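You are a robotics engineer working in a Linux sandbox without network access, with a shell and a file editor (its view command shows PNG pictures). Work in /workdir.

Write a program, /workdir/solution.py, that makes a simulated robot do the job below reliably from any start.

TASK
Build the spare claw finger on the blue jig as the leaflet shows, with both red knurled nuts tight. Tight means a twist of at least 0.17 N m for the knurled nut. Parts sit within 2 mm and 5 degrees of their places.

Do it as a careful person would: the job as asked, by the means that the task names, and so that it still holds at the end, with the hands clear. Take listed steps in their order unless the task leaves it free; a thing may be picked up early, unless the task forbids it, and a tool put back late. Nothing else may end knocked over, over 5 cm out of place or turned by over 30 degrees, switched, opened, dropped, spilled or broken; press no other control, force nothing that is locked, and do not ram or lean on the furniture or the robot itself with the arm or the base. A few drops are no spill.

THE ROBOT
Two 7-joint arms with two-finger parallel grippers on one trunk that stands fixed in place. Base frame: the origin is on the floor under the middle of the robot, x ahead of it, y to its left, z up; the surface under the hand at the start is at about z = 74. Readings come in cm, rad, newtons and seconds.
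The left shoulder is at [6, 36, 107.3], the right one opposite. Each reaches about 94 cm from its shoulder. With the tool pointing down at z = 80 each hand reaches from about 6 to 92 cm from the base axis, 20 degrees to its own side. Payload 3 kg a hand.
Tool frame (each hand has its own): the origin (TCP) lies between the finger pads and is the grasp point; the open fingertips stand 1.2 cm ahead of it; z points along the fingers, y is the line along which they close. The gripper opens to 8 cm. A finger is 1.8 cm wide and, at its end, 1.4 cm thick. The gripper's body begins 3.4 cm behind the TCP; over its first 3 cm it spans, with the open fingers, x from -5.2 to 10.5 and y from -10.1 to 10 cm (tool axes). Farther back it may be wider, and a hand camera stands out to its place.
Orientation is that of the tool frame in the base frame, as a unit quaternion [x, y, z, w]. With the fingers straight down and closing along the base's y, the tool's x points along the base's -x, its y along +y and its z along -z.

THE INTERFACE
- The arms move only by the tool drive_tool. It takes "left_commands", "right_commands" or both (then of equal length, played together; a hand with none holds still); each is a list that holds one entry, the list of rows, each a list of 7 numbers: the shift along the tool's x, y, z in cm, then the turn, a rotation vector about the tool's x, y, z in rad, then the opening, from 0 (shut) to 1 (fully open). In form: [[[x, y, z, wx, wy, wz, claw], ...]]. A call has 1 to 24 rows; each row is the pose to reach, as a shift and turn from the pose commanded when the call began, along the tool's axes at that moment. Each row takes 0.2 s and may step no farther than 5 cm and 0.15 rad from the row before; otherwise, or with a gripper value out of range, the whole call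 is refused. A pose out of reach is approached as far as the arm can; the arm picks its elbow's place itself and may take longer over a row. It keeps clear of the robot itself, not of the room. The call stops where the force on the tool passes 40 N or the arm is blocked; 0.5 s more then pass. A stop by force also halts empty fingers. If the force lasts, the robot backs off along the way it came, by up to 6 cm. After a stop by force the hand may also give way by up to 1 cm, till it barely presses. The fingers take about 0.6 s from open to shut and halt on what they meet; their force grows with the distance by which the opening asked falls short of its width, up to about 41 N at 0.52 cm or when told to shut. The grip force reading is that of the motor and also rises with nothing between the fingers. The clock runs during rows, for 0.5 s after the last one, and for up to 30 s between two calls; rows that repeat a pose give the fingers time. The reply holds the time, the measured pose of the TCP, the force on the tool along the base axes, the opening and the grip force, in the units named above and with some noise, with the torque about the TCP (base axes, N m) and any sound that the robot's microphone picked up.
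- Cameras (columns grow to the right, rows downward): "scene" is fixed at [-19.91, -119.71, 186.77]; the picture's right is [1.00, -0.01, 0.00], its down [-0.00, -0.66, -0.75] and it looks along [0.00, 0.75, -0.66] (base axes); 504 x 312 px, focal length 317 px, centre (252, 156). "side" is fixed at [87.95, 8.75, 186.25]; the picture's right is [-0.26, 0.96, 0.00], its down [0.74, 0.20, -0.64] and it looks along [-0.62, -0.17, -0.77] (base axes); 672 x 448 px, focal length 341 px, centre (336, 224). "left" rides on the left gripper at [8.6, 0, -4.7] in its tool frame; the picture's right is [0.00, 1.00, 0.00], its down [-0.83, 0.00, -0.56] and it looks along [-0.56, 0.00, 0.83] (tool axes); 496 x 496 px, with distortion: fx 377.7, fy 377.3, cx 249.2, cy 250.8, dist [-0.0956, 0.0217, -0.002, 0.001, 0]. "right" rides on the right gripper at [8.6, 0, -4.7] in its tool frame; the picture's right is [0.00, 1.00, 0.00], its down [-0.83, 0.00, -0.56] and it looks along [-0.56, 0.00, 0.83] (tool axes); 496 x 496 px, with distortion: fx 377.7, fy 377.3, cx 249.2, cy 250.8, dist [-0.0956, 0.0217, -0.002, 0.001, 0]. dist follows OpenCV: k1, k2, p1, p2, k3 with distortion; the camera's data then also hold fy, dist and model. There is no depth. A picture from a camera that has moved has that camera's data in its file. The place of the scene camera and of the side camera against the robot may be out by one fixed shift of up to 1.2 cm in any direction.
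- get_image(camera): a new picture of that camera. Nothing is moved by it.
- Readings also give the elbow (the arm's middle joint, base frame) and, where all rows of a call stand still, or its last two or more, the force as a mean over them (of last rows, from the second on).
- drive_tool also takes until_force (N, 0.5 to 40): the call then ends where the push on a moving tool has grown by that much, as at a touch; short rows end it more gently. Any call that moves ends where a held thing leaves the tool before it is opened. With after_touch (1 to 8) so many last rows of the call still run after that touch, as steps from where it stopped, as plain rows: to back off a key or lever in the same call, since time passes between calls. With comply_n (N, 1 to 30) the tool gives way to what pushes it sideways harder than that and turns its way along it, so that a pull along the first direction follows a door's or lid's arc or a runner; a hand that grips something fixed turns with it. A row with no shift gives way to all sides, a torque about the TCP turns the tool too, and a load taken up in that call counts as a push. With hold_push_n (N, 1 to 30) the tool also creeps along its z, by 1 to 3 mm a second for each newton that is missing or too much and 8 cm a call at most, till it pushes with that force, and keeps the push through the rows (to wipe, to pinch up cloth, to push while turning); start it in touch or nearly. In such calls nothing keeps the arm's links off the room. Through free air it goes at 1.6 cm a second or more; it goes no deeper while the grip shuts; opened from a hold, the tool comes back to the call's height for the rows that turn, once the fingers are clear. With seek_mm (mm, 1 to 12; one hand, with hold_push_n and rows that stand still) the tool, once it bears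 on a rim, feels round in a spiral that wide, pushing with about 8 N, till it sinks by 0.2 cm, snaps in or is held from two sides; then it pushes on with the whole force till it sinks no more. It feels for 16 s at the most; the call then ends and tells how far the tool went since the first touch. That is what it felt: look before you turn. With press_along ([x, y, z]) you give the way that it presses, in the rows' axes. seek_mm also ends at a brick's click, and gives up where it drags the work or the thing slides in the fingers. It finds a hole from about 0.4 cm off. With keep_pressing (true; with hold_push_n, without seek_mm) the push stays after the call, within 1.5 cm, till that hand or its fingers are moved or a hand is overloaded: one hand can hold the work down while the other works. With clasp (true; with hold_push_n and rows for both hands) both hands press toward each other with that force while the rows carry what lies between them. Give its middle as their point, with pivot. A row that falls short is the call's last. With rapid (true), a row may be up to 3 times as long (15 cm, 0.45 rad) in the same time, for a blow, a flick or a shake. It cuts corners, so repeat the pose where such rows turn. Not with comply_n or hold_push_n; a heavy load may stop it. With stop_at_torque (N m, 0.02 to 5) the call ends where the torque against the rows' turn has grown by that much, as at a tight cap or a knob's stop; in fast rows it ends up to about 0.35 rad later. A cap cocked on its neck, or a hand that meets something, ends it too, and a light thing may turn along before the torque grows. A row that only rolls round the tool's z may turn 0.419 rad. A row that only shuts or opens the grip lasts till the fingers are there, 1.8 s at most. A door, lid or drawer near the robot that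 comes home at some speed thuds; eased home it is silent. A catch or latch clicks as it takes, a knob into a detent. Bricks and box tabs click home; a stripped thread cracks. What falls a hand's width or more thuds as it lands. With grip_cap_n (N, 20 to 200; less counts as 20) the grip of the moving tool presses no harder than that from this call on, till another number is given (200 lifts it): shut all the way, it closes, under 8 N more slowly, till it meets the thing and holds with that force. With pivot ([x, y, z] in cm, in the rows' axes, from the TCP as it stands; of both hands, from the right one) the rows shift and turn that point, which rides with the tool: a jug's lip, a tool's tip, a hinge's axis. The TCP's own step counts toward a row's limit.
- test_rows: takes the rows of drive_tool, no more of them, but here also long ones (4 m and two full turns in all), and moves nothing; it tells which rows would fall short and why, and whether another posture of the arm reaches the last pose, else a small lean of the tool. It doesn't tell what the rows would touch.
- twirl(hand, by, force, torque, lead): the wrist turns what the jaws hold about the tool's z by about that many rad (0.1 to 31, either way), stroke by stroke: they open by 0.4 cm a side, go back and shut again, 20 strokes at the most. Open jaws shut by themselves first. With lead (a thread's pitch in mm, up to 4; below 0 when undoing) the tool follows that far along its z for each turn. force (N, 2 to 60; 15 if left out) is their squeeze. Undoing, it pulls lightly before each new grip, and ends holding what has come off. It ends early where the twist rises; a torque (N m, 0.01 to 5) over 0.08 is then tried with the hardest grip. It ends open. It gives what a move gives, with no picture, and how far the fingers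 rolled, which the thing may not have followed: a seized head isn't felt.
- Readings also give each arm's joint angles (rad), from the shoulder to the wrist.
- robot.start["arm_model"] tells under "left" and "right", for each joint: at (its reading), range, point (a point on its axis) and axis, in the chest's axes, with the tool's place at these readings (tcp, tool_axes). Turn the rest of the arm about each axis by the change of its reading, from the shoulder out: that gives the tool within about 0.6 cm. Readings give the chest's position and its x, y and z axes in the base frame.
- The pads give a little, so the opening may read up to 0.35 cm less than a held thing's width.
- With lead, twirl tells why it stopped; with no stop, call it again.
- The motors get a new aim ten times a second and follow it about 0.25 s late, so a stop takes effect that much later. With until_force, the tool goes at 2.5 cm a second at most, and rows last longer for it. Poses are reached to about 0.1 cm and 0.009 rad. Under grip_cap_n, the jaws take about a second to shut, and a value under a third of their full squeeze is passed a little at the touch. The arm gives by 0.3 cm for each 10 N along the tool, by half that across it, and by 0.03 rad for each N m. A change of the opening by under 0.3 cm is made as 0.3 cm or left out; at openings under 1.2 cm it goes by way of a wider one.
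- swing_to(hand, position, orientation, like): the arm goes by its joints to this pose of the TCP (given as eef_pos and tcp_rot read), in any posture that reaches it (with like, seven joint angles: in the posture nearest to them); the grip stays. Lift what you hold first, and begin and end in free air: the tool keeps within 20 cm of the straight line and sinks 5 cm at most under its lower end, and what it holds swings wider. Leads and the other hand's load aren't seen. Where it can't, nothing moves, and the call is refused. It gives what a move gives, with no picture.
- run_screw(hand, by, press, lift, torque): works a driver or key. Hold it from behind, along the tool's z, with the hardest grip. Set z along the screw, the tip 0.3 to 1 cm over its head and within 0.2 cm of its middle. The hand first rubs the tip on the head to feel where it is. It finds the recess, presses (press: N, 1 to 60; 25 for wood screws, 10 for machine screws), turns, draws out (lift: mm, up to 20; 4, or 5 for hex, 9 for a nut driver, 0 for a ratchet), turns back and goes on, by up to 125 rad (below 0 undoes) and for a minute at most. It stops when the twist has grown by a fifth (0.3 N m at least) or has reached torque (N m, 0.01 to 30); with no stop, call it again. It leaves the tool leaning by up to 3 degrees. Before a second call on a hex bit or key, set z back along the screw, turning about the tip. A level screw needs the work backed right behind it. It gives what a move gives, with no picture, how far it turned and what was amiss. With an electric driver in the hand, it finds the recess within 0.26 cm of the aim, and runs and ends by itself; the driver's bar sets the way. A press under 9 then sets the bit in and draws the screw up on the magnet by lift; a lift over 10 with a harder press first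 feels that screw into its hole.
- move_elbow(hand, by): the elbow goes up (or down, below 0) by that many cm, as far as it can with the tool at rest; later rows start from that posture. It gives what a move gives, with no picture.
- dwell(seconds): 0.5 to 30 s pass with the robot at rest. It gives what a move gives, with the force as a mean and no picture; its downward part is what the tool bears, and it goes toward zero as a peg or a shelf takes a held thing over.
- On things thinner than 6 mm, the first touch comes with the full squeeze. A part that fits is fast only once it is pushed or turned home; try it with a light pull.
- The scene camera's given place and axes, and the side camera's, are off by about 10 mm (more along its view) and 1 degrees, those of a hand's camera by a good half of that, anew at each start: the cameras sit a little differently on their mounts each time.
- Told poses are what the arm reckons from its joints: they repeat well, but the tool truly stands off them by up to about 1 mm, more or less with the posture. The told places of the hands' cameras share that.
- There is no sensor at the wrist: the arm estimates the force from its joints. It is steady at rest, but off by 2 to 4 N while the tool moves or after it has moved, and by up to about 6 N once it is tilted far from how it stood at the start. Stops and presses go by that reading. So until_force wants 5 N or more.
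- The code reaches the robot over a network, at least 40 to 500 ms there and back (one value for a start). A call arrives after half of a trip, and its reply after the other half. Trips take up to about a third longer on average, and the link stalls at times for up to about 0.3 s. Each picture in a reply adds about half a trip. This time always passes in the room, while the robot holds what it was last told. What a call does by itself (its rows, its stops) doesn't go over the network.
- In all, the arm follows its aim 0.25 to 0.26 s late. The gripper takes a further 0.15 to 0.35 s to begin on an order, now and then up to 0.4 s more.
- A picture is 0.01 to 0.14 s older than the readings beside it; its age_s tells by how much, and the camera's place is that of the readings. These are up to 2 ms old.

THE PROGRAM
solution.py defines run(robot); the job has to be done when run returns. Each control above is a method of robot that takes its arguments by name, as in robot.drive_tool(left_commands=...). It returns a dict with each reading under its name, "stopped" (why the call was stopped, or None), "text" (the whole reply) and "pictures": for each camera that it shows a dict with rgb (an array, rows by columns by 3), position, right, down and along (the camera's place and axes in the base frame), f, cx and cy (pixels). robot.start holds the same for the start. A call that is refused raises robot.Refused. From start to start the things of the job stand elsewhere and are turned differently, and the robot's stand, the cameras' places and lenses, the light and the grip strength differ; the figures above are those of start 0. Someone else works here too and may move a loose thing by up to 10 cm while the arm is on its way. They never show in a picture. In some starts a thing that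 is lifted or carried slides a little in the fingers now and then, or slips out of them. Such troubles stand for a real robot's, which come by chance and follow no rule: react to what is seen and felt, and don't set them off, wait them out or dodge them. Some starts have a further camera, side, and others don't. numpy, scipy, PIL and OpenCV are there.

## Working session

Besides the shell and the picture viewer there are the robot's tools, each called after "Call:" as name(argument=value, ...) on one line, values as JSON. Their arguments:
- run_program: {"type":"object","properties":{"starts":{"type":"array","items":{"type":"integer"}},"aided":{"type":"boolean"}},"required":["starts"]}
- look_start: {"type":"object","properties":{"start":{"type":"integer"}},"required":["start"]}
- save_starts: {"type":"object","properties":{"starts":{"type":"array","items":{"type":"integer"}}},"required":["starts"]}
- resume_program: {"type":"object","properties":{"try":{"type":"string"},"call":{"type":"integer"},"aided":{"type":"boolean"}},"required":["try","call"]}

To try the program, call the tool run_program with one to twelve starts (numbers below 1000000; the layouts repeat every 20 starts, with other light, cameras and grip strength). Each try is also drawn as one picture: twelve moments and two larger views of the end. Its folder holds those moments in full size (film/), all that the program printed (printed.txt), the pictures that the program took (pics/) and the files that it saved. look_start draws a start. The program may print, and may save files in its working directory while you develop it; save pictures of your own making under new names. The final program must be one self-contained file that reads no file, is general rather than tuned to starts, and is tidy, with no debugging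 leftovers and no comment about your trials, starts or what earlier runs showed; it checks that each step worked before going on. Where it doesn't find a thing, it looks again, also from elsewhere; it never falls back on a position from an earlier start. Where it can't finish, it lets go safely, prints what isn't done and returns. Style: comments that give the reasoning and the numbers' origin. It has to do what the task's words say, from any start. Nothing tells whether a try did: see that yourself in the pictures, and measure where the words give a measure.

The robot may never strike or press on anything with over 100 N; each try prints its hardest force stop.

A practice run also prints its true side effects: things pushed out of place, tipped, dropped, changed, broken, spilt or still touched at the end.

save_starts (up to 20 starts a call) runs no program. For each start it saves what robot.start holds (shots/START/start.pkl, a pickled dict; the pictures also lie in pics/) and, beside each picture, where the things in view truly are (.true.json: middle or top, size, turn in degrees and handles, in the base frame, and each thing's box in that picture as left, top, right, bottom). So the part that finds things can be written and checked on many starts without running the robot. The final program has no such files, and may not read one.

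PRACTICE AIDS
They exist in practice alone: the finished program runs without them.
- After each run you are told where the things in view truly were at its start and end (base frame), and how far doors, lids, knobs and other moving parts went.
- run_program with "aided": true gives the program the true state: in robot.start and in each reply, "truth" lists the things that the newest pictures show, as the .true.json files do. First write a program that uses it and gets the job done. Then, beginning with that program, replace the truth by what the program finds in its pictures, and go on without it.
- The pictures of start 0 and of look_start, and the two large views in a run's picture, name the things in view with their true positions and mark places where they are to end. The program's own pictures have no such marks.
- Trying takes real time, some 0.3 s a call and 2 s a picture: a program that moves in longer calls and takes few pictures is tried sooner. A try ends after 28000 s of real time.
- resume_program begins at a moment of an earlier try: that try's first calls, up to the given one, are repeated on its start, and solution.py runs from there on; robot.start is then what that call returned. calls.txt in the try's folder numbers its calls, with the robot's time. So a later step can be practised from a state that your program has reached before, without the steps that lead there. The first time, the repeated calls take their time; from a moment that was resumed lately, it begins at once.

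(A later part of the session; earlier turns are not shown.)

```bash
cd /workdir; cat src/g_arm.py src/h_grip.py
```

```text
# ---------------------------------------------------------------------------
# The arms
# ---------------------------------------------------------------------------
CRUISE = TABLE + 7.6  # on its way nothing of a hand is lower: a nut on a bolt's tip stands 7.3 high
TOUCH = 6  # N; the force estimate is off by up to 4 N
PITCH = 0.1  # of the bolts' M6 thread
NEUTRAL = [0, -0.4, 0, 2.6, 0, 0.9, -1.5]  # either arm's joint angles at its parking place, with the elbow up


class Setback(Exception):
    """Something did not go as planned; the step is to be tried again."""


# Points on the gripper's body, the box behind it, the camera's stalk and the wrist, 3 mm too big.
BODY = np.concatenate([
    lattice(np.linspace(-2.3, 2.3, 7), np.linspace(-10.4, 10.4, 28), [-3.2]),
    lattice([-3, 3], np.linspace(-10.4, 10.4, 12), [-6, -9]),
    lattice(np.linspace(-5.5, -2.9, 4), np.linspace(-1.9, 1.9, 6), [-4.4]),
    lattice([-5.5], np.linspace(-1.9, 1.9, 6), np.linspace(-5, -9, 6)),
    lattice(np.linspace(3, 9.6, 10), np.linspace(-2.5, 2.5, 8), [-3.2]),
    lattice([10.8], np.linspace(-2.5, 2.5, 8), [-5, -7, -9]),
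    *(lifted(CIRCLE[::2] * radius, z) for radius, z in ((5.5, -11), (6, -15), (9, -21), (9, -28)))])


def hand_points(opening, width=None):
    """Points on the hand, in the tool frame; with `width`, on all that the fingers pass in shutting to it."""
    inner = (opening if width is None else width) / 2
    levels = ((1.2, 0.55, 1.4), (0.85, 0.9, 1.4), (0.3, 0.9, 1.5), (-0.3, 0.9, 1.7),
              (-1.0, 1.0, 1.95), (-1.8, 1.05, 2.3), (-2.6, 1.05, 2.7))  # z, half width, thickness
    return np.concatenate([BODY] + [
        lattice(np.linspace(-half, half, 5), side * np.linspace(inner, opening / 2 + thick, 6), [z])
        for side in (-1, 1) for z, half, thick in levels])


def upright_tool(yaw, pitch=0.0):
    """Fingers down, turned by yaw (0: the camera toward the robot), then pitched about the line of closing."""
    return yawed(yaw) @ DOWN @ turn([0, pitch, 0])


def backed(pose, by):
    return pose[0] - pose[1][:, 2] * by, pose[1]


def raised(pose, by):
    return pose[0] + UP * by, pose[1]


def wrapped(angle, period=2 * np.pi):
    return (angle + period / 2) % period - period / 2


class Arm:
    def __init__(self, robot, side):
        self.robot, self.side, self.sign = robot, side, 1 if side == "left" else -1
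        self.shoulder = np.array([6, 36 * self.sign, 107.3])
        self.read(robot.start)
        self.ranges = np.array(robot.start["arm_model"][side]["range"], float)
        self.opening = 8.0
        self.mount = np.zeros(6)  # how the camera sits off its told place
        self.bias = None  # how far off the other arm this one reckons places near the jig
        self.kind = self.held = self.held_width = None  # what it holds; that thing's pose in the tool frame and width
        self.refusals = 0  # how often it has tried to get rid of that thing after a setback

    def read(self, reply):
        self.pose = (np.array(reply[self.side + "_eef_pos"], float),
                     Rotation.from_quat(reply[self.side + "_tcp_rot"]).as_matrix())
        self.width = reply[self.side + "_width"]
        self.force = np.array(reply[self.side + "_contact_force"], float)
        self.joints = np.array(reply[self.side + "_joint angles"], float)
        return reply

    def look(self):
        return View(self.robot.get_image(camera=self.side)["pictures"][self.side], self.mount, self.width)

    def drive(self, steps, **options):
        rows = [[*map(float, step), self.opening / 8] for step in steps]
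        return self.read(self.robot.drive_tool(**{self.side + "_commands": [rows]}, **options))

    def set_fingers(self, opening, **options):
        self.opening = float(np.clip(opening, 0, 8))
        self.drive([np.zeros(6)], **options)

    def roll(self, by, **options):
        """Turn slowly about the tool's z."""
        self.drive([(0, 0, 0, 0, 0, angle) for angle in np.linspace(0, by, 20)[1:]], **options)

    def twirl(self, by, torque):
        """Turn a nut on with the hardest grip. Returns how far the fingers rolled and whether the torque was met."""
        reply = self.read(self.robot.twirl(hand=self.side, by=float(by), force=60, torque=torque, lead=10 * PITCH))
        self.opening = self.width
        trace_log("twirl", by, torque, self.pose[0], [l for l in reply["text"].split("\n") if not l.startswith(("left_", "right_", "chest", "t:"))])
        return float(reply["fingers rolled"]), "rose to the torque" in reply["text"]

    def swing(self, pose):
        """Go by the joints to the parking place and into the neutral posture, if that can be done."""
        with suppress(self.robot.Refused):
            self.read(self.robot.swing_to(hand=self.side, position=pose[0].tolist(), like=NEUTRAL,
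                                          orientation=Rotation.from_matrix(pose[1]).as_quat().tolist()))
        trace_log("swing", self.side, self.joints, self.off(pose))

    def cramped(self):
        """Over many moves the arm's own choice of its elbow's place can drift till a joint nears its end."""
        return abs(self.joints[2]) > 1.5 or abs(self.joints[:6, None] - self.ranges[:6]).min() < 0.12

    def holds(self):
        """The pads give, so the opening reads up to 0.35 less than the part's width."""
        return -0.4 < self.width - self.held_width < 0.3

    def let_go(self, by=1.0):
        self.set_fingers(self.width + by)
        self.kind = self.held = None

    def points(self):
        """Points on the hand and on what it holds, in the tool frame."""
        if self.kind is None:
            return hand_points(max(self.opening, self.width))
        return np.concatenate([hand_points(self.width), placed(self.held, corners_of(self.kind))])

    def middle_yaw(self, position):
        """The yaw at which the last joint is in the middle of its range of +-2.87 rad."""
        x, y, _ = position - self.shoulder
        return np.arctan2(y, x) - self.sign * np.pi / 4

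    def angles(self, pose):
        """The pose as position, lean and yaw. Moving these evenly never winds the wrist past its end."""
        lean = pointing(-pose[1][:, 2])
        middle = self.middle_yaw(pose[0])
        yaw = middle + wrapped(turn_vector(lean.T @ pose[1] @ DOWN)[2] - middle)
        return np.r_[pose[0], turn_vector(lean)[:2], yaw]

    def allows(self, pose):
        """The last joint must not be wound up, and the elbow neither folded nor stretched to its end."""
        wrist = backed(pose, 21)[0] - self.shoulder
        return (abs(self.angles(pose)[5] - self.middle_yaw(pose[0])) < 2.6
                and np.linalg.norm(wrist[:2]) > 26.5 and np.linalg.norm(wrist) < 78)

    def path(self, stops, stride=4.0):
        """Poses, one a row, from the present one through the stops. Corners are held for a row."""
        poses, here = [], self.angles(self.pose)
        for there in map(self.angles, stops):
            way = there - here
            count = int(max(np.linalg.norm(way[:3]) / stride, np.linalg.norm(way[3:]) / 0.115)) + 1
            poses += poses[-1:]
            poses += [(a[:3], turn([*a[3:5], 0]) @ upright_tool(a[5])) for a in np.linspace(here, there, count + 1)[1:]]
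            here = there
        return poses

    def steps(self, poses):
        """The poses as shifts and turns from the present one; turns count on past half a circle."""
        steps = [np.zeros(6)]
        for position, axes in poses:
            short = turn_vector(self.pose[1].T @ axes)
            steps.append(np.r_[local(self.pose, position), min(
                short, short - 2 * np.pi * unit(short), key=lambda v: np.linalg.norm(v - steps[-1][3:]))])
        return steps[1:]

    def off(self, pose):
        return np.linalg.norm(pose[0] - self.pose[0]), np.linalg.norm(turn_vector(self.pose[1].T @ pose[1]))

    def reaches(self, stops):
        steps = self.steps(self.path(stops))
        rows = [[*map(float, steps[i]), self.opening / 8] for i in np.linspace(0, len(steps) - 1, 20).astype(int)]
        try:
            return "would fall short" not in self.robot.test_rows(**{self.side + "_commands": [rows]})["text"]
        except self.robot.Refused:
            return False

    def follow(self, stops, stride=4.0, **options):
        """Go through the stops; False if the arm was stopped or fell short."""
        poses = self.path(stops, stride)
        for first in range(0, len(poses), 24):
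            reply = self.drive(self.steps(poses[first:first + 24]), **options)
            distance, angle = self.off(poses[first:first + 24][-1])
            if "out of reach" in reply["text"]:
                # Later rows count from the aim that it has not reached, so that is taken back within reach.
                inward = unit((np.array([55, 0, 0]) - self.pose[0]) * (1, 1, 0))
                self.drive([np.r_[4.5 * inward @ self.pose[1], 0, 0, 0]])
                return False
            if reply["stopped"] or distance > 0.7 or angle > 0.03:
                return False
        return True

    def go(self, *stops, stride=4.0):
        if not self.follow(stops, stride):
            raise Setback(f"the {self.side} hand did not get where it was sent")

    def settle(self, pose):
        """Go to a pose near by as exactly as the arm can: to about 0.6 mm and 7 mrad."""
        for _ in range(3):
            distance, angle = self.off(pose)
            if distance < 0.075 and angle < 0.008:
                break
            self.go(pose, stride=1.5)

    def feel(self, pose, stride=0.15):
        """Go slowly toward the pose and stop at a touch. Returns how far the tool is from it then."""
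        self.follow([pose], stride, until_force=TOUCH)
        return self.off(pose)[0]

    def aloft(self, pose, floor=CRUISE):
        return raised(pose, max(0, floor - placed(pose, self.points())[:, 2].min()))

    def route(self, goal, scene, *further):
        """Stops that lead up, across and down to the goal, clear of all things and within reach, or None.

        The arm must also be able to go on from there through the poses `further`.
        """
        points, tests = self.points(), 0
        for extra, back in ((0, 0), (2.5, 0), (2.5, 6), (0, -5), (6, 12)):
            ends = [self.aloft(pose, CRUISE + extra) for pose in (self.pose, goal)]
            # The clutter stands behind the work, so a detour leads toward the robot; one round the shoulder leads away.
            stops = ends[:1] + [(at - (back, 0, 0), axes) for at, axes in ends if back] + ends[1:]
            stops = [pose for pose in stops if max(self.off(pose)) > 0.02 or pose is stops[-1]]
            lift = len(self.path(ends[:1]))
            if self.allows(goal) and tests < 4 and (scene is None or all(
                    scene.room(placed(pose, points), 0.35) > 0.2 for pose in self.path(stops)[lift::2])):
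                stops += [goal] * bool(goal[0][2] < stops[-1][0][2] - 0.02)
                if self.reaches(stops + list(further)):
                    return stops
                tests += 1
        return None

    def travel(self, goal, scene):
        stops = self.route(goal, scene)
        if stops is None:
            raise Setback(f"the {self.side} hand has no clear way")
        self.go(*stops)


def viewpoint(target, yaw, distance, pitch=0.0):
    """The tool pose from which the target is in the middle of the picture."""
    axes = upright_tool(yaw, pitch)
    return np.asarray(target) - axes @ (CAMERA_AT + CAMERA_AXES[:, 2] * distance), axes


# ---------------------------------------------------------------------------
# Choosing a grip
# ---------------------------------------------------------------------------
# The line of closing always crosses the part's axis. A grip's pitch is the angle by which
# the part's top is turned from the palm toward the side without the camera.
WIDTH = {"bolt": 0.6, "spacer": 1.3, "roller": 2.2, "bushing": 1.6, "nut": 2.3, "plate": 1.9}
# How far a part may lean as it is let go and still come to stand, from its foot's size and its height.
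MAY_LEAN = {"bolt": 8, "spacer": 15, "roller": 36, "bushing": 8, "nut": 30}
# What is done with the part next, and the cost of that.
BUILD, STAND, PASS, SHIFT = "build it in", "stand it up", "pass it over", "lay it in the open"
COST = {BUILD: 0, STAND: 3, PASS: 5, SHIFT: 10}
Grip = namedtuple("Grip", "tool width opening top then")


def corners_of(kind):
    if kind == "plate":
        return np.concatenate([lifted(PLATE, 0), rim(PLATE, -PLATE_THICK, 0.7)[0]])
    return np.concatenate(part_hulls(kind))


def pitch_of(held):
    """0 for a part that is held by its ends, so that the hand stays upright."""
    x, y, z = held[1][:, 2]
    return np.arctan2(-x, -z) if abs(y) < 0.7 else 0.0


def holds(kind, standing):
    """Ways to hold a part: (pitch in degrees, the held point on its axis, that point's z in the tool, next, cost)."""
    lean = MAY_LEAN[kind]
    # From above, the fingertips have to end over the part's foot; a deeper grip is the firmer one.
    points = {"bolt": (1.05,), "nut": (0.35, 0.6, 0.85)}.get(kind, (0.15, 0.5, 0.9))
    for pitch in (0, 10, -10, 20, -20, 30, -30, 40, -40, 50, -50, -60, -70):
        # The hand can lean 22 degrees toward its camera and 40 away from it before it meets the table.
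        if -40 - lean <= pitch <= 22 + lean:
            exact = kind in ("bolt", "nut")
            then = BUILD if (standing and pitch == 0 if exact else abs(pitch) <= 20) else STAND
            for rank, point in enumerate(points):
                yield pitch, point, 0.45, then, 0.8 * rank + abs(pitch) / 30
    for rank, z in enumerate((0.45, 0.6, 0.75, 0.9)):
        if kind == "nut":
            for pitch in (180, 165, 195, 150, 135, 120):
                yield pitch, 0.25, z, PASS, 0.5 * rank + abs(pitch - 180) / 60
        else:
            # From the side, the top has to stick out far enough for the other hand.
            for extra, point in enumerate((-0.45, -0.2) if kind == "bolt" else (-1.1,)):
                for pitch in (90, 102):
                    yield pitch, point, z, PASS, 0.5 * rank + extra + (pitch - 90) / 20
        for point in {"bolt": (0, 0.7, 1.4, 2.0), "nut": (0.25,)}.get(kind, (0, 0.6, -0.6, 1.1)):
            for pitch in (90, -90, 65, -65, 115, -115):
                yield pitch, point, z, SHIFT, 0.5 * rank + abs(abs(pitch) - 90) / 30


def ways_to_grip(kind, pose):
    """All grips, whatever is in their way, as (cost, tool pose, width, the part's top, what is done next)."""
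    centre, axis = pose[0], pose[1][:, 2]
    for top in (axis,) if kind in ("bolt", "nut") else (axis, -axis):
        frames = [pointing(top) @ yawed(np.arctan2(top[1], top[0]) + roll) for roll in ANGLES]
        for pitch, point, z, then, cost in holds(kind, axis[2] > 0.999):
            held_so = upright_tool(0, -np.radians(pitch))
            for axes in (frame @ held_so for frame in frames):
                yield COST[then] + cost, (centre + top * point - axes[:, 2] * z, axes), WIDTH[kind], top, then
    # What lies along an edge or in a groove can be lifted out by its ends, with the pads off its axis if need be.
    length = np.ptp(corners_of(kind)[:, 2])
    for side, roll in product((1, -1), ANGLES):
        axes = pointing(side * axis) @ yawed(roll) @ turn([np.pi / 2, 0, 0])
        for x, z in product((0, -0.6, 0.6), (0.45, 0.75, 1.0)):
            yield COST[SHIFT] + abs(x) + 4 * z, (centre - axes @ (x, 0, z), axes), length, axis, SHIFT


def grips(arm, kind, pose, scene):
    """The grips that keep clear of everything, best first."""
    found, clouds = [], {}
    for cost, tool, width, top, then in ways_to_grip(kind, pose):
        axes = tool[1]
        if axes[2, 2] > -0.7:
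            continue
        # Leaning costs, sideways most; so does a long turn of the wrist to the yaw of building in.
        cost += 2 * (1 + axes[2, 2]) + 3 * abs(axes[2, 1]) + 0.15 * (1 - axes[0, 0])
        for gap, narrow in ((1.3, 0), (0.9, 0.5), (0.6, 1.5)):
            if (width, gap) not in clouds:
                clouds[width, gap] = hand_points(width + gap, width)
            points = placed(tool, clouds[width, gap])
            for margin, tight in ((0.6, 0), (0.35, 0.7), (0.2, 2), (0.1, 5)):
                room = scene.room(points, margin)
                if room > 0.07:
                    found.append((cost + narrow + tight + 3 * max(0, 0.25 - room), clouds[width, gap],
                                  Grip(tool, width, width + gap, top, then)))
                    break
    for _, cloud, grip in sorted(found, key=lambda entry: entry[0]):
        if arm.allows(grip.tool) and all(scene.room(placed(backed(grip.tool, by), cloud), 0.2) > 0.1 for by in (1, 2.2, 3.5)):
            yield grip


def tool_for(held, centre, yaw, lean=0.0):
    """The tool pose that puts the held part's middle at `centre`, upright but for `lean`."""
    pitch = pitch_of(held)
    axes = upright_tool(yaw, -pitch + np.sign(pitch) * lean)
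    return centre - axes @ held[0], axes
```

```bash
cd /workdir; cat src/a_head.py src/f_scene.py; cat dev/debug_tail.py; cat dev/tlog.py
```

```text
from collections import Counter, namedtuple
from contextlib import suppress
from itertools import product

import cv2
import numpy as np
from scipy.spatial.transform import Rotation

# ---------------------------------------------------------------------------
# Geometry. Lengths are in cm, angles in rad. A pose is (position, rotation).
# ---------------------------------------------------------------------------
UP = np.array([0.0, 0.0, 1.0])
DOWN = np.diag([-1.0, 1.0, -1.0])  # the tool with its fingers straight down
TABLE = 74.0

# A hand camera's nominal place in its tool frame (columns: right, down, along).
CAMERA_AT = np.array([8.6, 0.0, -4.73])
CAMERA_AXES = np.array([[0, 1, 0], [-0.827, 0, -0.562], [-0.562, 0, 0.827]]).T

# The jig, measured in hand-camera pictures. Its frame lies on the table under
# its middle, with y along its length. Outlines run clockwise seen from above.
JIG_TOP = 1.0
JIG_BLUE = np.array([(-4.485, -10.98), (-4.485, 10.98), (4.485, 10.98), (4.485, -10.98)])
JIG_YELLOW = np.array([
    (-3.33, -7.293), (-2.956, -5.584), (0.192, -5.584), (0.007, 4.307),
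    (-3.63, 7.527), (-3.176, 10.0), (-1.124, 10.234), (2.62, 6.495),
    (2.406, 4.416), (2.41, -8.271), (1.497, -9.414), (0.141, -9.412)])
POST_TOP = 2.4
SOCKETS = np.array([(0.8, -7.6), (1.0, 5.7)])
ROLLER_POST, BUSHING_POST = np.array([(-1.6, -6.9), (-1.8, 8.5)])

# A plate, in the frame that the jig has when the plate lies on it, with z = 0 on its upper face.
PLATE = np.array([
    (-3.1, -7.2), (-2.8, -5.8), (0.4, -5.8), (0.2, 4.4), (-3.4, 7.6), (-3.0, 9.8),
    (-1.2, 10.0), (2.4, 6.4), (2.2, 4.4), (2.2, -8.2), (1.4, -9.2), (0.2, -9.2)])
PLATE_THICK = 0.4


def box(x0, x1, y0, y1):
    return np.array([(x0, y0), (x0, y1), (x1, y1), (x1, y0)], float)


# The board on and round which the small parts lie, with its two pale blocks and two pegs.
BOARD, BOARD_TOP = box(-9.1, 9.1, -9.1, 9.1), 1.1
BLOCKS, BLOCK_TOP = [box(-1.7, 1.7, -2.7, 8.3), box(4.3, 7.3, -2.7, 8.3)], 1.7
PEGS, PEG_TOP = np.array([(0, -5.6), (5.8, -5.6)]), 2.3


def turn(vector):
    return Rotation.from_rotvec(vector).as_matrix()


def turn_vector(rotation):
    return Rotation.from_matrix(rotation).as_rotvec()


def yawed(angle):
    return turn(UP * angle)


def unit(vector):
    return vector / (np.linalg.norm(vector, axis=-1, keepdims=True) + 1e-12)


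def lifted(xy, z):
    xy = np.asarray(xy, float)
    return np.concatenate([xy, np.full(xy.shape[:-1] + (1,), z)], -1)


def lattice(xs, ys, zs):
    return np.stack(np.meshgrid(xs, ys, zs), -1).reshape(-1, 3)


def placed(pose, points):
    """Points given in the pose's frame, in the frame that the pose is given in."""
    return np.asarray(points) @ pose[1].T + pose[0]


def local(pose, points):
    return (np.asarray(points) - pose[0]) @ pose[1]


def nudged(pose, step):
    """The pose after a shift (step[:3]) and a turn (step[3:]) in its own axes."""
    return pose[0] + pose[1] @ step[:3], pose[1] @ turn(step[3:6])


def rim(polygon, z, spacing=0.3):
    """Points along a clockwise polygon, clear of its corners, and their outward normals."""
    points, normals = [], []
    for a, b in zip(polygon, np.roll(polygon, -1, 0)):
        length = np.linalg.norm(b - a)
        along = (b - a) / length
        for s in np.linspace(0.25, length - 0.25, max(2, int(length / spacing))):
            points.append(a + s * along)
            normals.append((-along[1], along[0]))
    return lifted(points, z), lifted(normals, 0)


# ---------------------------------------------------------------------------
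# The table as a map of heights
# ---------------------------------------------------------------------------
class Scene:
    """How high things stand on the table, in cells of 1 mm."""
    CELL, CORNER, SHAPE = 0.1, np.array([20, -60]), (750, 1300)

    def __init__(self, jig, board=None, clutter=None):
        self.height, self.middle = np.full(self.SHAPE, TABLE, np.float32), jig[0]
        if clutter is not None:
            self.height += clutter
        self.add(placed(jig, lifted(JIG_BLUE, JIG_TOP + 0.06)))
        for post, radius in zip((*SOCKETS, ROLLER_POST, BUSHING_POST), (1.0, 1.0, 0.8, 0.8)):
            self.add(placed(jig, lifted(post + radius * CIRCLE, POST_TOP)))
        if board is not None:
            self.add(placed(board, lifted(BOARD, BOARD_TOP)))
            for block in BLOCKS:
                self.add(placed(board, lifted(block, BLOCK_TOP)))
            for peg in PEGS:
                self.add(placed(board, lifted(peg + 0.3 * CIRCLE, PEG_TOP)))

    def add(self, points, convex=True):
        """Raise the map under these points, to the highest of them."""
        cells = ((points[:, :2] - self.CORNER) / self.CELL)[:, ::-1].round().astype(np.int32)
        under = np.zeros(self.height.shape, np.uint8)
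        cv2.fillPoly(under, [cv2.convexHull(cells) if convex else cells], 1)
        np.maximum(self.height, points[:, 2].max(), out=self.height, where=under > 0)
        self.grown = {}

    def at(self, points, margin=0.0):
        """The greatest height within `margin` of each point; the least, for a margin below 0."""
        if margin not in self.grown:
            size = 2 * round(abs(margin) / self.CELL) + 1
            disc = cv2.getStructuringElement(cv2.MORPH_ELLIPSE if size < 20 else cv2.MORPH_RECT, (size, size))
            self.grown[margin] = (cv2.dilate if margin > 0 else cv2.erode)(self.height, disc)
        cells = np.clip(((points[..., :2] - self.CORNER) / self.CELL + 0.5).astype(int), 0,
                        np.array(self.height.shape) - 1)
        return self.grown[margin][cells[..., 0], cells[..., 1]]

    def room(self, points, margin):
        """How far the points could sink before one comes within `margin` of something's side or top."""
        return (points[..., 2] - self.at(points, margin)).min(-1)

    def open(self, points):
        """Whether these points are clear of the clutter's foot and of the table's edges, which look like steel.

        Only the clutter is 9 cm high. The table ends 28 cm before the jig and 46 cm beside it.
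        """
        ahead, aside = np.moveaxis((points - self.middle)[..., :2], -1, 0)
        return (self.at(points, 4.2) < TABLE + 9) & (ahead > -25.5) & (abs(aside) < 44)

    def bears(self, corners):
        """1 if a part with these corners rests on something, less if it is sunk in it or afloat, 0 at the clutter."""
        misfit = max(-self.room(corners, -0.3), self.room(corners, 0.3), 0.2) - 0.2
        return float(self.open(corners.mean(0))) / (1 + (misfit / 0.7) ** 2)

    def hides(self, view, pixels, centre):
        """Which of these pixels show something that stands before a part at `centre`."""
        hidden, eye, rays = np.zeros(len(pixels), bool), view.pose[0], view.rays(pixels)
        for z in self.at(centre) + np.arange(0.2, 2.6, 0.35):
            points = eye + rays * ((z - eye[2]) / np.minimum(rays[:, 2:], -0.02))
            hidden |= (self.at(points) > z) & ((points - centre)[:, :2] @ (eye - centre)[:2] > 0)
        return hidden


class Clutter:
    """What stands behind the work, such as the leaflet.

    That is whatever is over 4 cm wide and is not wood in any picture. Only its
    foot is seen for sure, so it is taken to rise steeply from there.
    """

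    def __init__(self):
        ticks = [corner + np.arange(0, size * Scene.CELL, 0.5) for corner, size in zip(Scene.CORNER, Scene.SHAPE)]
        self.grid = lifted(np.stack(np.meshgrid(*ticks, indexing="ij"), -1), TABLE)
        self.foreign, self.seen, self.heights = 0, 1e-3, None

    def note(self, views, jig):
        foreign, seen = summed(views, "foreign", self.grid)
        self.foreign, self.seen = self.foreign + foreign, self.seen + seen
        behind = (self.grid[..., 0] > jig[0][0] + 7) & (abs(self.grid[..., 1] - jig[0][1]) < 45)
        foot = cv2.morphologyEx(np.uint8((self.foreign / self.seen > 0.8) & behind), cv2.MORPH_CLOSE, np.ones((3, 3)))
        foot = cv2.morphologyEx(foot, cv2.MORPH_OPEN, cv2.getStructuringElement(cv2.MORPH_ELLIPSE, (9, 9)))
        # Behind its foot it hides the table, so it may go on there.
        foot = cv2.dilate(np.maximum.accumulate(foot, 0), np.ones((3, 3)))
        rise = np.minimum(foot * 1.0 + 1.5 * cv2.distanceTransform(foot, cv2.DIST_L2, 3), 30)
        self.heights = cv2.resize(rise.astype(np.float32), Scene.SHAPE[::-1])


def likely_places(views, kind, middle, half, scene):
    """Places, best first, at which all pictures show a small spot of the part's colour."""
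    ticks = np.arange(-half, half, 0.35)
    grid = np.stack(np.meshgrid(ticks + middle[0], ticks + middle[1], np.arange(0.5, 2.4, 0.6),
                                indexing="ij"), -1).reshape(len(ticks), -1, 3)
    grid[..., 2] += scene.at(grid)
    total, count = 0, 0
    for view in views:
        scale = view.focal[0] / np.linalg.norm(view.on_plane([view.centre], TABLE)[0] - view.pose[0])
        colour = np.nan_to_num(view[kind]) * view["clear"]
        spots = cv2.GaussianBlur(colour, (0, 0), 0.5 * scale) - 1.5 * cv2.GaussianBlur(colour, (0, 0), 1.8 * scale)
        pixels = view.project(grid)
        seen = sample(view["clear"], pixels, 0)
        total, count = total + seen * np.sqrt(np.clip(sample(spots, pixels), 0, 0.3)), count + seen
    score = total / (count + 0.5) * (count > 1.5) * scene.open(grid)
    strong = score > 0.14
    grid, score = grid[strong], score[strong]
    while len(score) and score.max() > 0:
        best = grid[score.argmax()]
        yield best
        score[np.linalg.norm((grid - best) * (1, 1, 0.3), axis=1) < 1.6] = 0


# The least agreement that counts as a find. Steel mirrors the wood, so a bolt shows only in part.
ENOUGH = {"nut": 0.6, "roller": 0.6, "bushing": 0.55, "spacer": 0.55, "bolt": 0.4}


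def find_parts(views, wanted, middle, half, scene, known, slack):
    """Up to wanted[kind] loose parts of each kind, as (kind, pose), none of them where a `known` one is.

    The clearest colours come first, since a roller may also pass for a bushing. `slack` lowers the demands.
    """
    parts = list(known)

    def free(centre):
        return all(np.linalg.norm(centre - pose[0]) > 1.1 for _, pose in parts)

    for kind in filter(wanted.get, ENOUGH):
        places, fits = filter(free, likely_places(views, kind, middle, half, scene)), []
        for _, centre in zip(range(2 * wanted[kind] + 12), places):
            if all(np.linalg.norm(centre - pose[0]) > 1.8 or score < ENOUGH[kind] for score, pose in fits):
                fits.append(fit_part(kind, views, centre, scene))
            if sum(score > ENOUGH[kind] + 0.2 for score, _ in fits) >= wanted[kind]:
                break
        most = len(parts) + wanted[kind]
        for score, pose in sorted(fits, key=lambda found: -found[0]):
            if score > ENOUGH[kind] - slack and free(pose[0]) and len(parts) < most:
                parts.append((kind, pose))
    return parts[len(known):]


# ---- development only ----
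import pickle, time, builtins, resource
np.set_printoptions(suppress=True, precision=2, linewidth=200)
RESUME = None
LIMIT = 1500
_S = dict(t=0, truth={}, log=[], calls=0, views=[], file=None, setbacks=0)
_N = {'hex bolt':'bolt','black spacer':'spacer','pivot bushing':'bushing','grip roller':'roller','knurled nut':'nut','finger plate':'plate'}
def _w(*a):
    builtins.print(*a, file=_S['file'], flush=True)
def print(*a):
    _w(f"{_S['t']:6.1f}", *a)
    if a[0] != 'Setback:' or _S['setbacks'] < 6: builtins.print(f"{_S['t']:.0f}", *a)
    _S['setbacks'] += 1
def _f(a):
    if isinstance(a, tuple) and len(a) == 2 and np.shape(a[1]) == (3, 3):
        return f"{a[0]} z{a[1][:, 2]} x{np.degrees(np.arctan2(a[1][1,0],a[1][0,0])):.0f}"
    if isinstance(a, (float, np.floating)): return f"{a:.2f}"
    return str(a)[:400]
def trace_log(tag, *a, **k):
    if tag == 'roll' and a[0] < 0: return
    extra = ''
    if tag in ('locate', 'inspect', 'sits') and _S['truth']:
        T = [t for t in _S['truth'] if _N.get(t['name']) == a[0]]
        ref = a[2][0] if tag == 'locate' else k['seat'][0] if tag == 'sits' else placed(k['view'].tool, k['held'][0])
        if a[0] == 'plate': ref = placed(k['seat'], (-.5, .4, -.2)) if tag == 'sits' else placed(k['view'].tool, placed(k['held'], (-.5, .4, -.2)))
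        if T:
            t = min(T, key=lambda t: np.linalg.norm(t['centre'] - ref))
            d = np.array(t['centre']) - ref
            extra = f"| TRUE {d @ k['view'].tool[1] if tag == 'inspect' else d} y{t['yaw']:.0f} t{t['tilt']}"
    _w(f"{_S['t']:6.1f} {tag}:", *map(_f, a), extra)
    if k:
        k = {n: v.id if n == 'view' else [w.id for w in v] if n == 'views' else v for n, v in k.items()}
        _S['log'].append((tag, a, k, _S['t']))
def trace_round(job):
    if _S['t'] > LIMIT + _S.get('t0', 0): raise SystemExit
    _w(f"{_S['t']:6.1f} == call {_S['calls']} done {len(job.done)} {sorted(job.unsure)}", job.left.joints.round(1), job.right.joints.round(1))
    d = {k: v for k, v in job.__dict__.items() if k not in ('robot', 'left', 'right', 'clutter')}
    arms = [{k: v for k, v in a.__dict__.items() if k != 'robot'} for a in (job.left, job.right)]
    pickle.dump((d, arms, {k: v.astype(np.float16) if k == 'heights' and v is not None else v for k, v in job.clutter.__dict__.items()}, _S['calls']), open(f"state_{_S['calls']}.pkl", 'wb'))
_look = Arm.look
def _logged_look(self):
    v = _look(self); v.id = len(_S['views'])
    _S['views'].append(dict({k: x for k, x in v.__dict__.items() if k not in ('rgb', 'maps')}, call=_S['calls'], side=self.side, truth=_S['truth']))
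    return v
Arm.look = _logged_look
class _Spy:
    def __init__(s, r): s.r = r; s.start = r.start; s.Refused = r.Refused
    def __getattr__(s, n):
        def call(**k):
            _S['calls'] += 1
            try: r = getattr(s.r, n)(**k)
            except s.r.Refused as e: _w('   XX refused', n, str(e)[:200]); raise
            _S['t'] = r.get('t', _S['t'])
            if n == 'get_image': _S['truth'] = r.get('truth', [])
            if n == 'drive_tool' and (r['stopped'] and not any(x in k for x in ('until_force', 'stop_at_torque', 'seek_mm')) or 'out of reach' in r['text'] or 'left the tool' in r['text']):
                _w(f"{_S['t']:6.1f}    !!", [l[:160] for l in r['text'].split('\n') if not l.startswith(('left_', 'right_', 'chest', 't:')) and 'joints allow' not in l])
            snd = [l for l in r['text'].split('\n') if 'sound' in l or 'microphone' in l or 'heard' in l]
            if snd: _w('   ~~', snd)
            if n == 'test_rows' and 'short' in r['text']: _w('   ??', r['text'][:130].replace('\n', ' '))
            return r
        return call
def run(robot):
    _S['file'] = open('log.txt', 'w')
    if RESUME:
        d, arms, cl, _S['calls'] = pickle.load(open(RESUME, 'rb'))
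        robot.start = dict(robot.dwell(seconds=0.5), arm_model={'left': {'range': 0}, 'right': {'range': 0}}); _S['calls'] += 1; _S['t0'] = _S['t'] = robot.start['t']
    job = Job(_Spy(robot))
    if RESUME:
        job.__dict__.update(d); job.clutter.__dict__.update(cl); job.clutter.heights = job.clutter.heights.astype(np.float32)
        for a, x in zip((job.left, job.right), arms): a.__dict__.update(x); a.read(robot.start)
    try: job.run()
    except SystemExit: builtins.print('cut at', sorted(job.done))
    finally:
        pickle.dump((_S['log'], _S['views']), open('log.pkl', 'wb')); _w('cpu', round(time.process_time()), 'MB', resource.getrusage(0).ru_maxrss // 1024)
import pickle, sys, glob, numpy as np, cv2
from sol import *
np.set_printoptions(suppress=True, precision=2, linewidth=200)
class Run:
    def __init__(s, run):
        s.dir = f'/workdir/runs/{run}'
        s.log, s.meta = pickle.load(open(f'{s.dir}/log.pkl', 'rb'))
        s.files = sorted(f for f in glob.glob(f'{s.dir}/pics/*.png') if not f.split('/')[-1].startswith('000'))
        s.files.sort(key=lambda f: int(f.split('/')[-1].split('_')[0]))
    def view(s, i):
        w = object.__new__(View); w.__dict__.update(s.meta[i]); w.maps = {}
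        w.rgb = cv2.imread(s.files[i])[..., ::-1].astype(np.float32); return w
    def entries(s, tag, t0=0, t1=1e9):
        for g, a, k, t in s.log:
            if g == tag and t0 <= t <= t1:
                yield a, {n: s.view(v) if n == 'view' else [s.view(w) for w in v] if n == 'views' else v for n, v in k.items()}, t
    def job(s, call):
        d, arms, cl, _ = pickle.load(open(f'{s.dir}/state_{call}.pkl', 'rb'))
        job = object.__new__(Job); job.__dict__.update(d); job.clutter = Clutter(); job.clutter.__dict__.update(cl)
        job.clutter.heights = job.clutter.heights.astype(np.float32)
        job.left, job.right = object.__new__(Arm), object.__new__(Arm)
        job.left.__dict__.update(arms[0]); job.right.__dict__.update(arms[1])
        return job
def draw(view, pts, col=(255,0,0), s=2, img=None):
    im = cv2.resize(view.rgb.astype(np.uint8), None, fx=s, fy=s, interpolation=cv2.INTER_CUBIC) if img is None else img
    for p in view.project(pts): cv2.circle(im, tuple(np.round((p+0.5)*s-0.5).astype(int)), 1, col, -1)
    return im
def save(name, im): cv2.imwrite(name, np.ascontiguousarray(im[..., ::-1]).astype(np.uint8))
```

```bash
cd /workdir/runs; grep -v '??' 024_start55/log.txt | cut -c1-220 | head -70; echo; grep -c '??' 024_start55/log.txt
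```

```text
   0.0 == call 0 done 0 [] [ 0.2  0.3  0.1  1.9 -0.   1.   0.3] [ 0.1  0.  -0.   2.3 -0.   0.8  0.1]
   6.9 == call 5 done 0 [] [ 0.4 -0.3  0.3  2.6 -0.   0.7  0.8] [ 0.1 -0.5 -0.2  2.8 -0.1  0.8 -1.6]
  25.6 == call 19 done 0 [] [-0.   0.6  0.5  1.9 -0.4  0.8 -1.5] [ 0.2 -0.4 -0.1  2.8 -0.1  0.8 -1.4]
  48.2 == call 33 done 0 [] [-0.5 -0.4  0.3  2.7  0.1  0.8 -2. ] [ 0.1  0.6  0.5  1.8 -0.4  0.9 -1.4]
  63.9 survey: nut [ 47.97 -19.57  75.91] nut [ 58.47 -21.92  75.91] roller [ 51.6  -12.03  76.25] bushing [ 43.89 -14.02  74.74] spacer [ 48.67 -23.55  76.15] spacer [ 48.58 -29.16  75.06] bolt [51.91 -5.32 74.5 ] bolt 
  90.7 locate: bolt 0.53 [55.77 -7.64 76.  ] z[0. 0. 1.] x-0 | TRUE [-0.07  0.04  0.  ] y6 t0
  90.7 grip: build it in 1.90 [55.77 -7.64 77.5 ] z[-0. -0. -1.] x5 
  95.5 last look: 0.45 [-0.01 -0.01 -0.  ] 
 101.0 at grip: 0.06 [-0.   -0.03 -0.05] 
 106.8 slide: -0.11 
 106.8 inspect: bolt 0.63 [-0.   -0.    1.47] [-0.  0.  0.] [ -0.  -0. -36.] | TRUE [-0.01 -0.02  0.01] y6 t0
 106.8 jig: [0.05 0.01] -0.14 False 
 114.6 touch: [-0.04  0.03 -0.03] [-0.5 -1.   0.2] 
 118.2 == call 70 done 0 [0] [-0.5 -0.4  0.3  2.7  0.1  0.8 -2. ] [-0.2  0.9  1.   1.8 -0.9  0.9 -2.5]
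 126.0 jig: [-0.   -0.04] 0.13 False 
 126.0 sits: bolt 0.61 [-0.09  0.04 -0.22] 1.16 | TRUE [-0.09  0.05 -0.01] y30 t0
 126.0 == call 76 done 1 [] [-0.5 -0.4  0.3  2.7  0.1  0.8 -2. ] [-0.1  0.7  0.7  1.9 -0.7  0.8 -0.8]
 140.7 locate: bolt 0.58 [51.95 -5.3  74.3 ] z[-0.08  0.99 -0.12] x6 | TRUE [-0.05 -0.    0.1 ] y-86 t94
 140.7 Setback: the fingers cannot get at the bolt
 140.7 == call 85 done 1 [] [-0.5 -0.4  0.3  2.7  0.1  0.8 -2. ] [-0.3  0.8  0.9  2.  -0.9  0.8 -2. ]
 158.4 survey: nut [ 47.98 -19.6   75.86] nut [ 58.49 -21.95  75.86] roller [ 51.6  -12.04  76.2 ] bushing [ 43.88 -14.02  74.68] spacer [ 48.68 -23.58  76.1 ] spacer [ 48.59 -29.19  75.03] bolt [51.93 -5.51 74.49] {} 
 178.0 locate: bolt 0.58 [51.93 -5.29 74.28] z[-0.1   0.99 -0.1 ] x5 | TRUE [-0.03 -0.01  0.12] y-86 t94
 178.0 Setback: the fingers cannot get at the bolt
 178.0 == call 106 done 1 [] [-0.5 -0.4  0.3  2.7  0.1  0.8 -2. ] [-0.5  0.9  1.1  2.  -1.1  0.9 -1.9]
 189.5 swing: right [ 0.11 -0.44 -0.03  2.78 -0.01  0.81 -1.48] (np.float64(0.07859807754255613), np.float64(0.0044728039436057595)) 
 203.7 survey: nut [ 47.99 -19.5   75.91] nut [ 58.44 -21.89  75.9 ] roller [ 51.58 -11.99  76.26] bushing [ 43.87 -13.98  74.75] spacer [ 48.66 -23.52  76.14] spacer [ 48.56 -29.13  75.05] bolt [51.91 -5.31 74.47] {} 
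 221.5 locate: bolt 0.58 [51.93 -5.27 74.37] z[-0.09  0.99 -0.09] x5 | TRUE [-0.03 -0.03  0.03] y-86 t94
 221.5 Setback: the fingers cannot get at the bolt
 221.5 == call 130 done 1 [] [-0.5 -0.4  0.3  2.7  0.1  0.8 -2. ] [-0.   0.6  0.6  2.1 -0.5  0.6 -2.2]
 242.5 survey: nut [ 47.97 -19.55  75.9 ] nut [ 58.47 -21.9   75.89] roller [ 51.59 -12.01  76.25] bushing [ 43.87 -14.    74.76] spacer [ 48.67 -23.54  76.13] spacer [ 48.58 -29.14  75.05] bolt [51.91 -5.3  74.44] {} 
 262.4 locate: bolt 0.59 [51.94 -5.28 74.29] z[-0.09  0.99 -0.11] x6 | TRUE [-0.04 -0.02  0.11] y-86 t94
 262.4 Setback: the fingers cannot get at the bolt
 262.4 == call 153 done 1 [] [-0.5 -0.4  0.3  2.7  0.1  0.8 -2. ] [-0.3  0.7  0.9  2.  -0.8  0.8 -2. ]
 275.4 swing: right [ 0.11 -0.44 -0.03  2.78 -0.01  0.81 -1.48] (np.float64(0.05051643274076437), np.float64(2.220446049250313e-16)) 
 289.4 survey: nut [ 47.96 -19.54  75.89] nut [ 58.45 -21.9   75.88] roller [ 51.6  -11.99  76.22] bushing [ 43.87 -13.98  74.74] spacer [ 48.66 -23.53  76.13] spacer [ 48.57 -29.14  75.05] bolt [51.9  -5.29 74.47] {} 
 309.8 locate: bolt 0.58 [51.93 -5.26 74.36] z[-0.08  0.99 -0.13] x5 | TRUE [-0.03 -0.04  0.04] y-86 t94
 309.8 Setback: the fingers cannot get at the bolt
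 309.8 == call 177 done 1 [] [-0.5 -0.4  0.3  2.7  0.1  0.8 -2. ] [-0.   0.6  0.6  2.1 -0.5  0.6 -2.2]
 330.8 survey: nut [ 47.97 -19.56  75.87] nut [ 58.4  -21.93  75.88] roller [ 51.6 -12.   76.2] bushing [ 43.88 -14.    74.71] spacer [ 48.67 -23.55  76.11] spacer [ 48.58 -29.16  75.03] bolt [51.9  -5.26 74.39] {} 
 348.0 locate: bolt 0.60 [51.93 -5.28 74.31] z[-0.09  0.99 -0.1 ] x5 | TRUE [-0.03 -0.02  0.09] y-86 t94
 348.0 Setback: the fingers cannot get at the bolt
 348.0 == call 200 done 1 [] [-0.5 -0.4  0.3  2.7  0.1  0.8 -2. ] [-0.3  0.7  0.9  2.1 -0.8  0.8 -2. ]
 368.4 survey: nut [ 47.98 -19.6   75.85] nut [ 58.53 -21.93  75.86] roller [ 51.59 -12.05  76.19] bushing [ 43.88 -14.03  74.67] spacer [ 48.67 -23.58  76.09] spacer [ 48.58 -29.19  75.03] bolt [51.9  -5.33 74.42] {} 
 388.5 locate: bolt 0.58 [51.94 -5.29 74.28] z[-0.1   0.99 -0.1 ] x5 | TRUE [-0.04 -0.01  0.12] y-86 t94
 388.5 Setback: the fingers cannot get at the bolt
 388.5 == call 223 done 1 [] [-0.5 -0.4  0.3  2.7  0.1  0.8 -2. ] [-0.5  0.9  1.1  2.  -1.1  0.9 -1.9]
 400.0 swing: right [ 0.11 -0.44 -0.03  2.78 -0.02  0.81 -1.47] (np.float64(0.022369942865035308), np.float64(0.005292289467665074)) 
 414.0 survey: nut [ 47.98 -19.55  75.9 ] nut [ 58.46 -21.91  75.92] roller [ 51.61 -12.    76.25] bushing [ 43.89 -14.    74.75] spacer [ 48.68 -23.54  76.13] spacer [ 48.59 -29.14  75.05] bolt [51.92 -5.32 74.44] {} 
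 434.7 locate: bolt 0.58 [51.94 -5.27 74.35] z[-0.07  0.99 -0.11] x5 | TRUE [-0.04 -0.03  0.05] y-86 t94
 434.7 Setback: the fingers cannot get at the bolt
 434.7 == call 247 done 1 [] [-0.5 -0.4  0.3  2.7  0.1  0.8 -2. ] [-0.   0.6  0.6  2.1 -0.5  0.6 -2.2]
 455.7 survey: nut [ 47.98 -19.57  75.88] nut [ 58.47 -21.94  75.88] roller [ 51.61 -12.03  76.23] bushing [ 43.88 -14.02  74.72] spacer [ 48.68 -23.57  76.12] spacer [ 48.58 -29.18  75.05] bolt [51.93 -5.36 74.48] {} 
 475.6 locate: bolt 0.59 [51.95 -5.31 74.29] z[-0.08  0.99 -0.12] x5 | TRUE [-0.05  0.01  0.11] y-86 t94
 475.6 Setback: the fingers cannot get at the bolt
 475.6 == call 270 done 1 [] [-0.5 -0.4  0.3  2.7  0.1  0.8 -2. ] [-0.3  0.7  0.9  2.1 -0.8  0.8 -2.1]
 496.9 survey: nut [ 47.97 -19.6   75.88] nut [ 58.46 -21.94  75.88] roller [ 51.59 -12.04  76.24] bushing [ 43.89 -14.03  74.71] spacer [ 48.67 -23.57  76.12] spacer [ 48.58 -29.18  75.05] bolt [51.92 -5.71 74.56] {} 
 521.8 locate: bolt 0.58 [51.93 -5.3  74.24] z[-0.09  0.99 -0.1 ] x5 | TRUE [-0.03  0.    0.16] y-86 t94
 521.8 Setback: the fingers cannot get at the bolt
 521.8 == call 293 done 1 [] [-0.5 -0.4  0.3  2.7  0.1  0.8 -2. ] [-0.5  0.9  1.1  2.  -1.1  0.9 -1.9]
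 534.9 swing: right [ 0.11 -0.44 -0.03  2.78 -0.02  0.81 -1.48] (np.float64(0.053615916734234166), np.float64(0.0031605174787041976)) 
 550.5 survey: nut [ 47.98 -19.54  75.92] nut [ 58.45 -21.91  75.92] roller [ 51.6  -12.02  76.28] bushing [ 43.89 -14.    74.78] spacer [ 48.68 -23.53  76.16] spacer [ 48.59 -29.14  75.08] bolt [51.91 -5.31 74.45] {} 
 570.5 locate: bolt 0.59 [51.95 -5.26 74.36] z[-0.09  0.99 -0.1 ] x6 | TRUE [-0.05 -0.04  0.04] y-86 t94
 570.5 Setback: the fingers cannot get at the bolt
 570.5 == call 318 done 1 [] [-0.5 -0.4  0.3  2.7  0.1  0.8 -2. ] [-0.   0.6  0.6  2.1 -0.5  0.6 -2.2]
 591.4 survey: nut [ 47.98 -19.57  75.89] nut [ 58.39 -21.95  75.9 ] roller [ 51.6  -12.03  76.24] bushing [ 43.88 -14.02  74.73] spacer [ 48.68 -23.56  76.13] spacer [ 48.58 -29.17  75.05] bolt [51.92 -5.32 74.42] {} 
 611.9 locate: bolt 0.59 [51.95 -5.29 74.32] z[-0.07  0.99 -0.11] x4 | TRUE [-0.05 -0.01  0.08] y-86 t94
 611.9 Setback: the fingers cannot get at the bolt
 611.9 == call 341 done 1 [] [-0.5 -0.4  0.3  2.7  0.1  0.8 -2. ] [-0.3  0.7  0.9  2.  -0.8  0.8 -2. ]
 633.1 survey: nut [ 47.97 -19.6   75.87] nut [ 58.47 -21.95  75.87] roller [ 51.6  -12.04  76.22] bushing [ 43.9  -14.03  74.71] spacer [ 48.68 -23.57  76.11] spacer [ 48.58 -29.18  75.04] bolt [51.91 -5.33 74.45] {} 
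 652.8 locate: bolt 0.58 [51.93 -5.29 74.26] z[-0.1   0.99 -0.11] x5 | TRUE [-0.03 -0.01  0.14] y-86 t94

0
```

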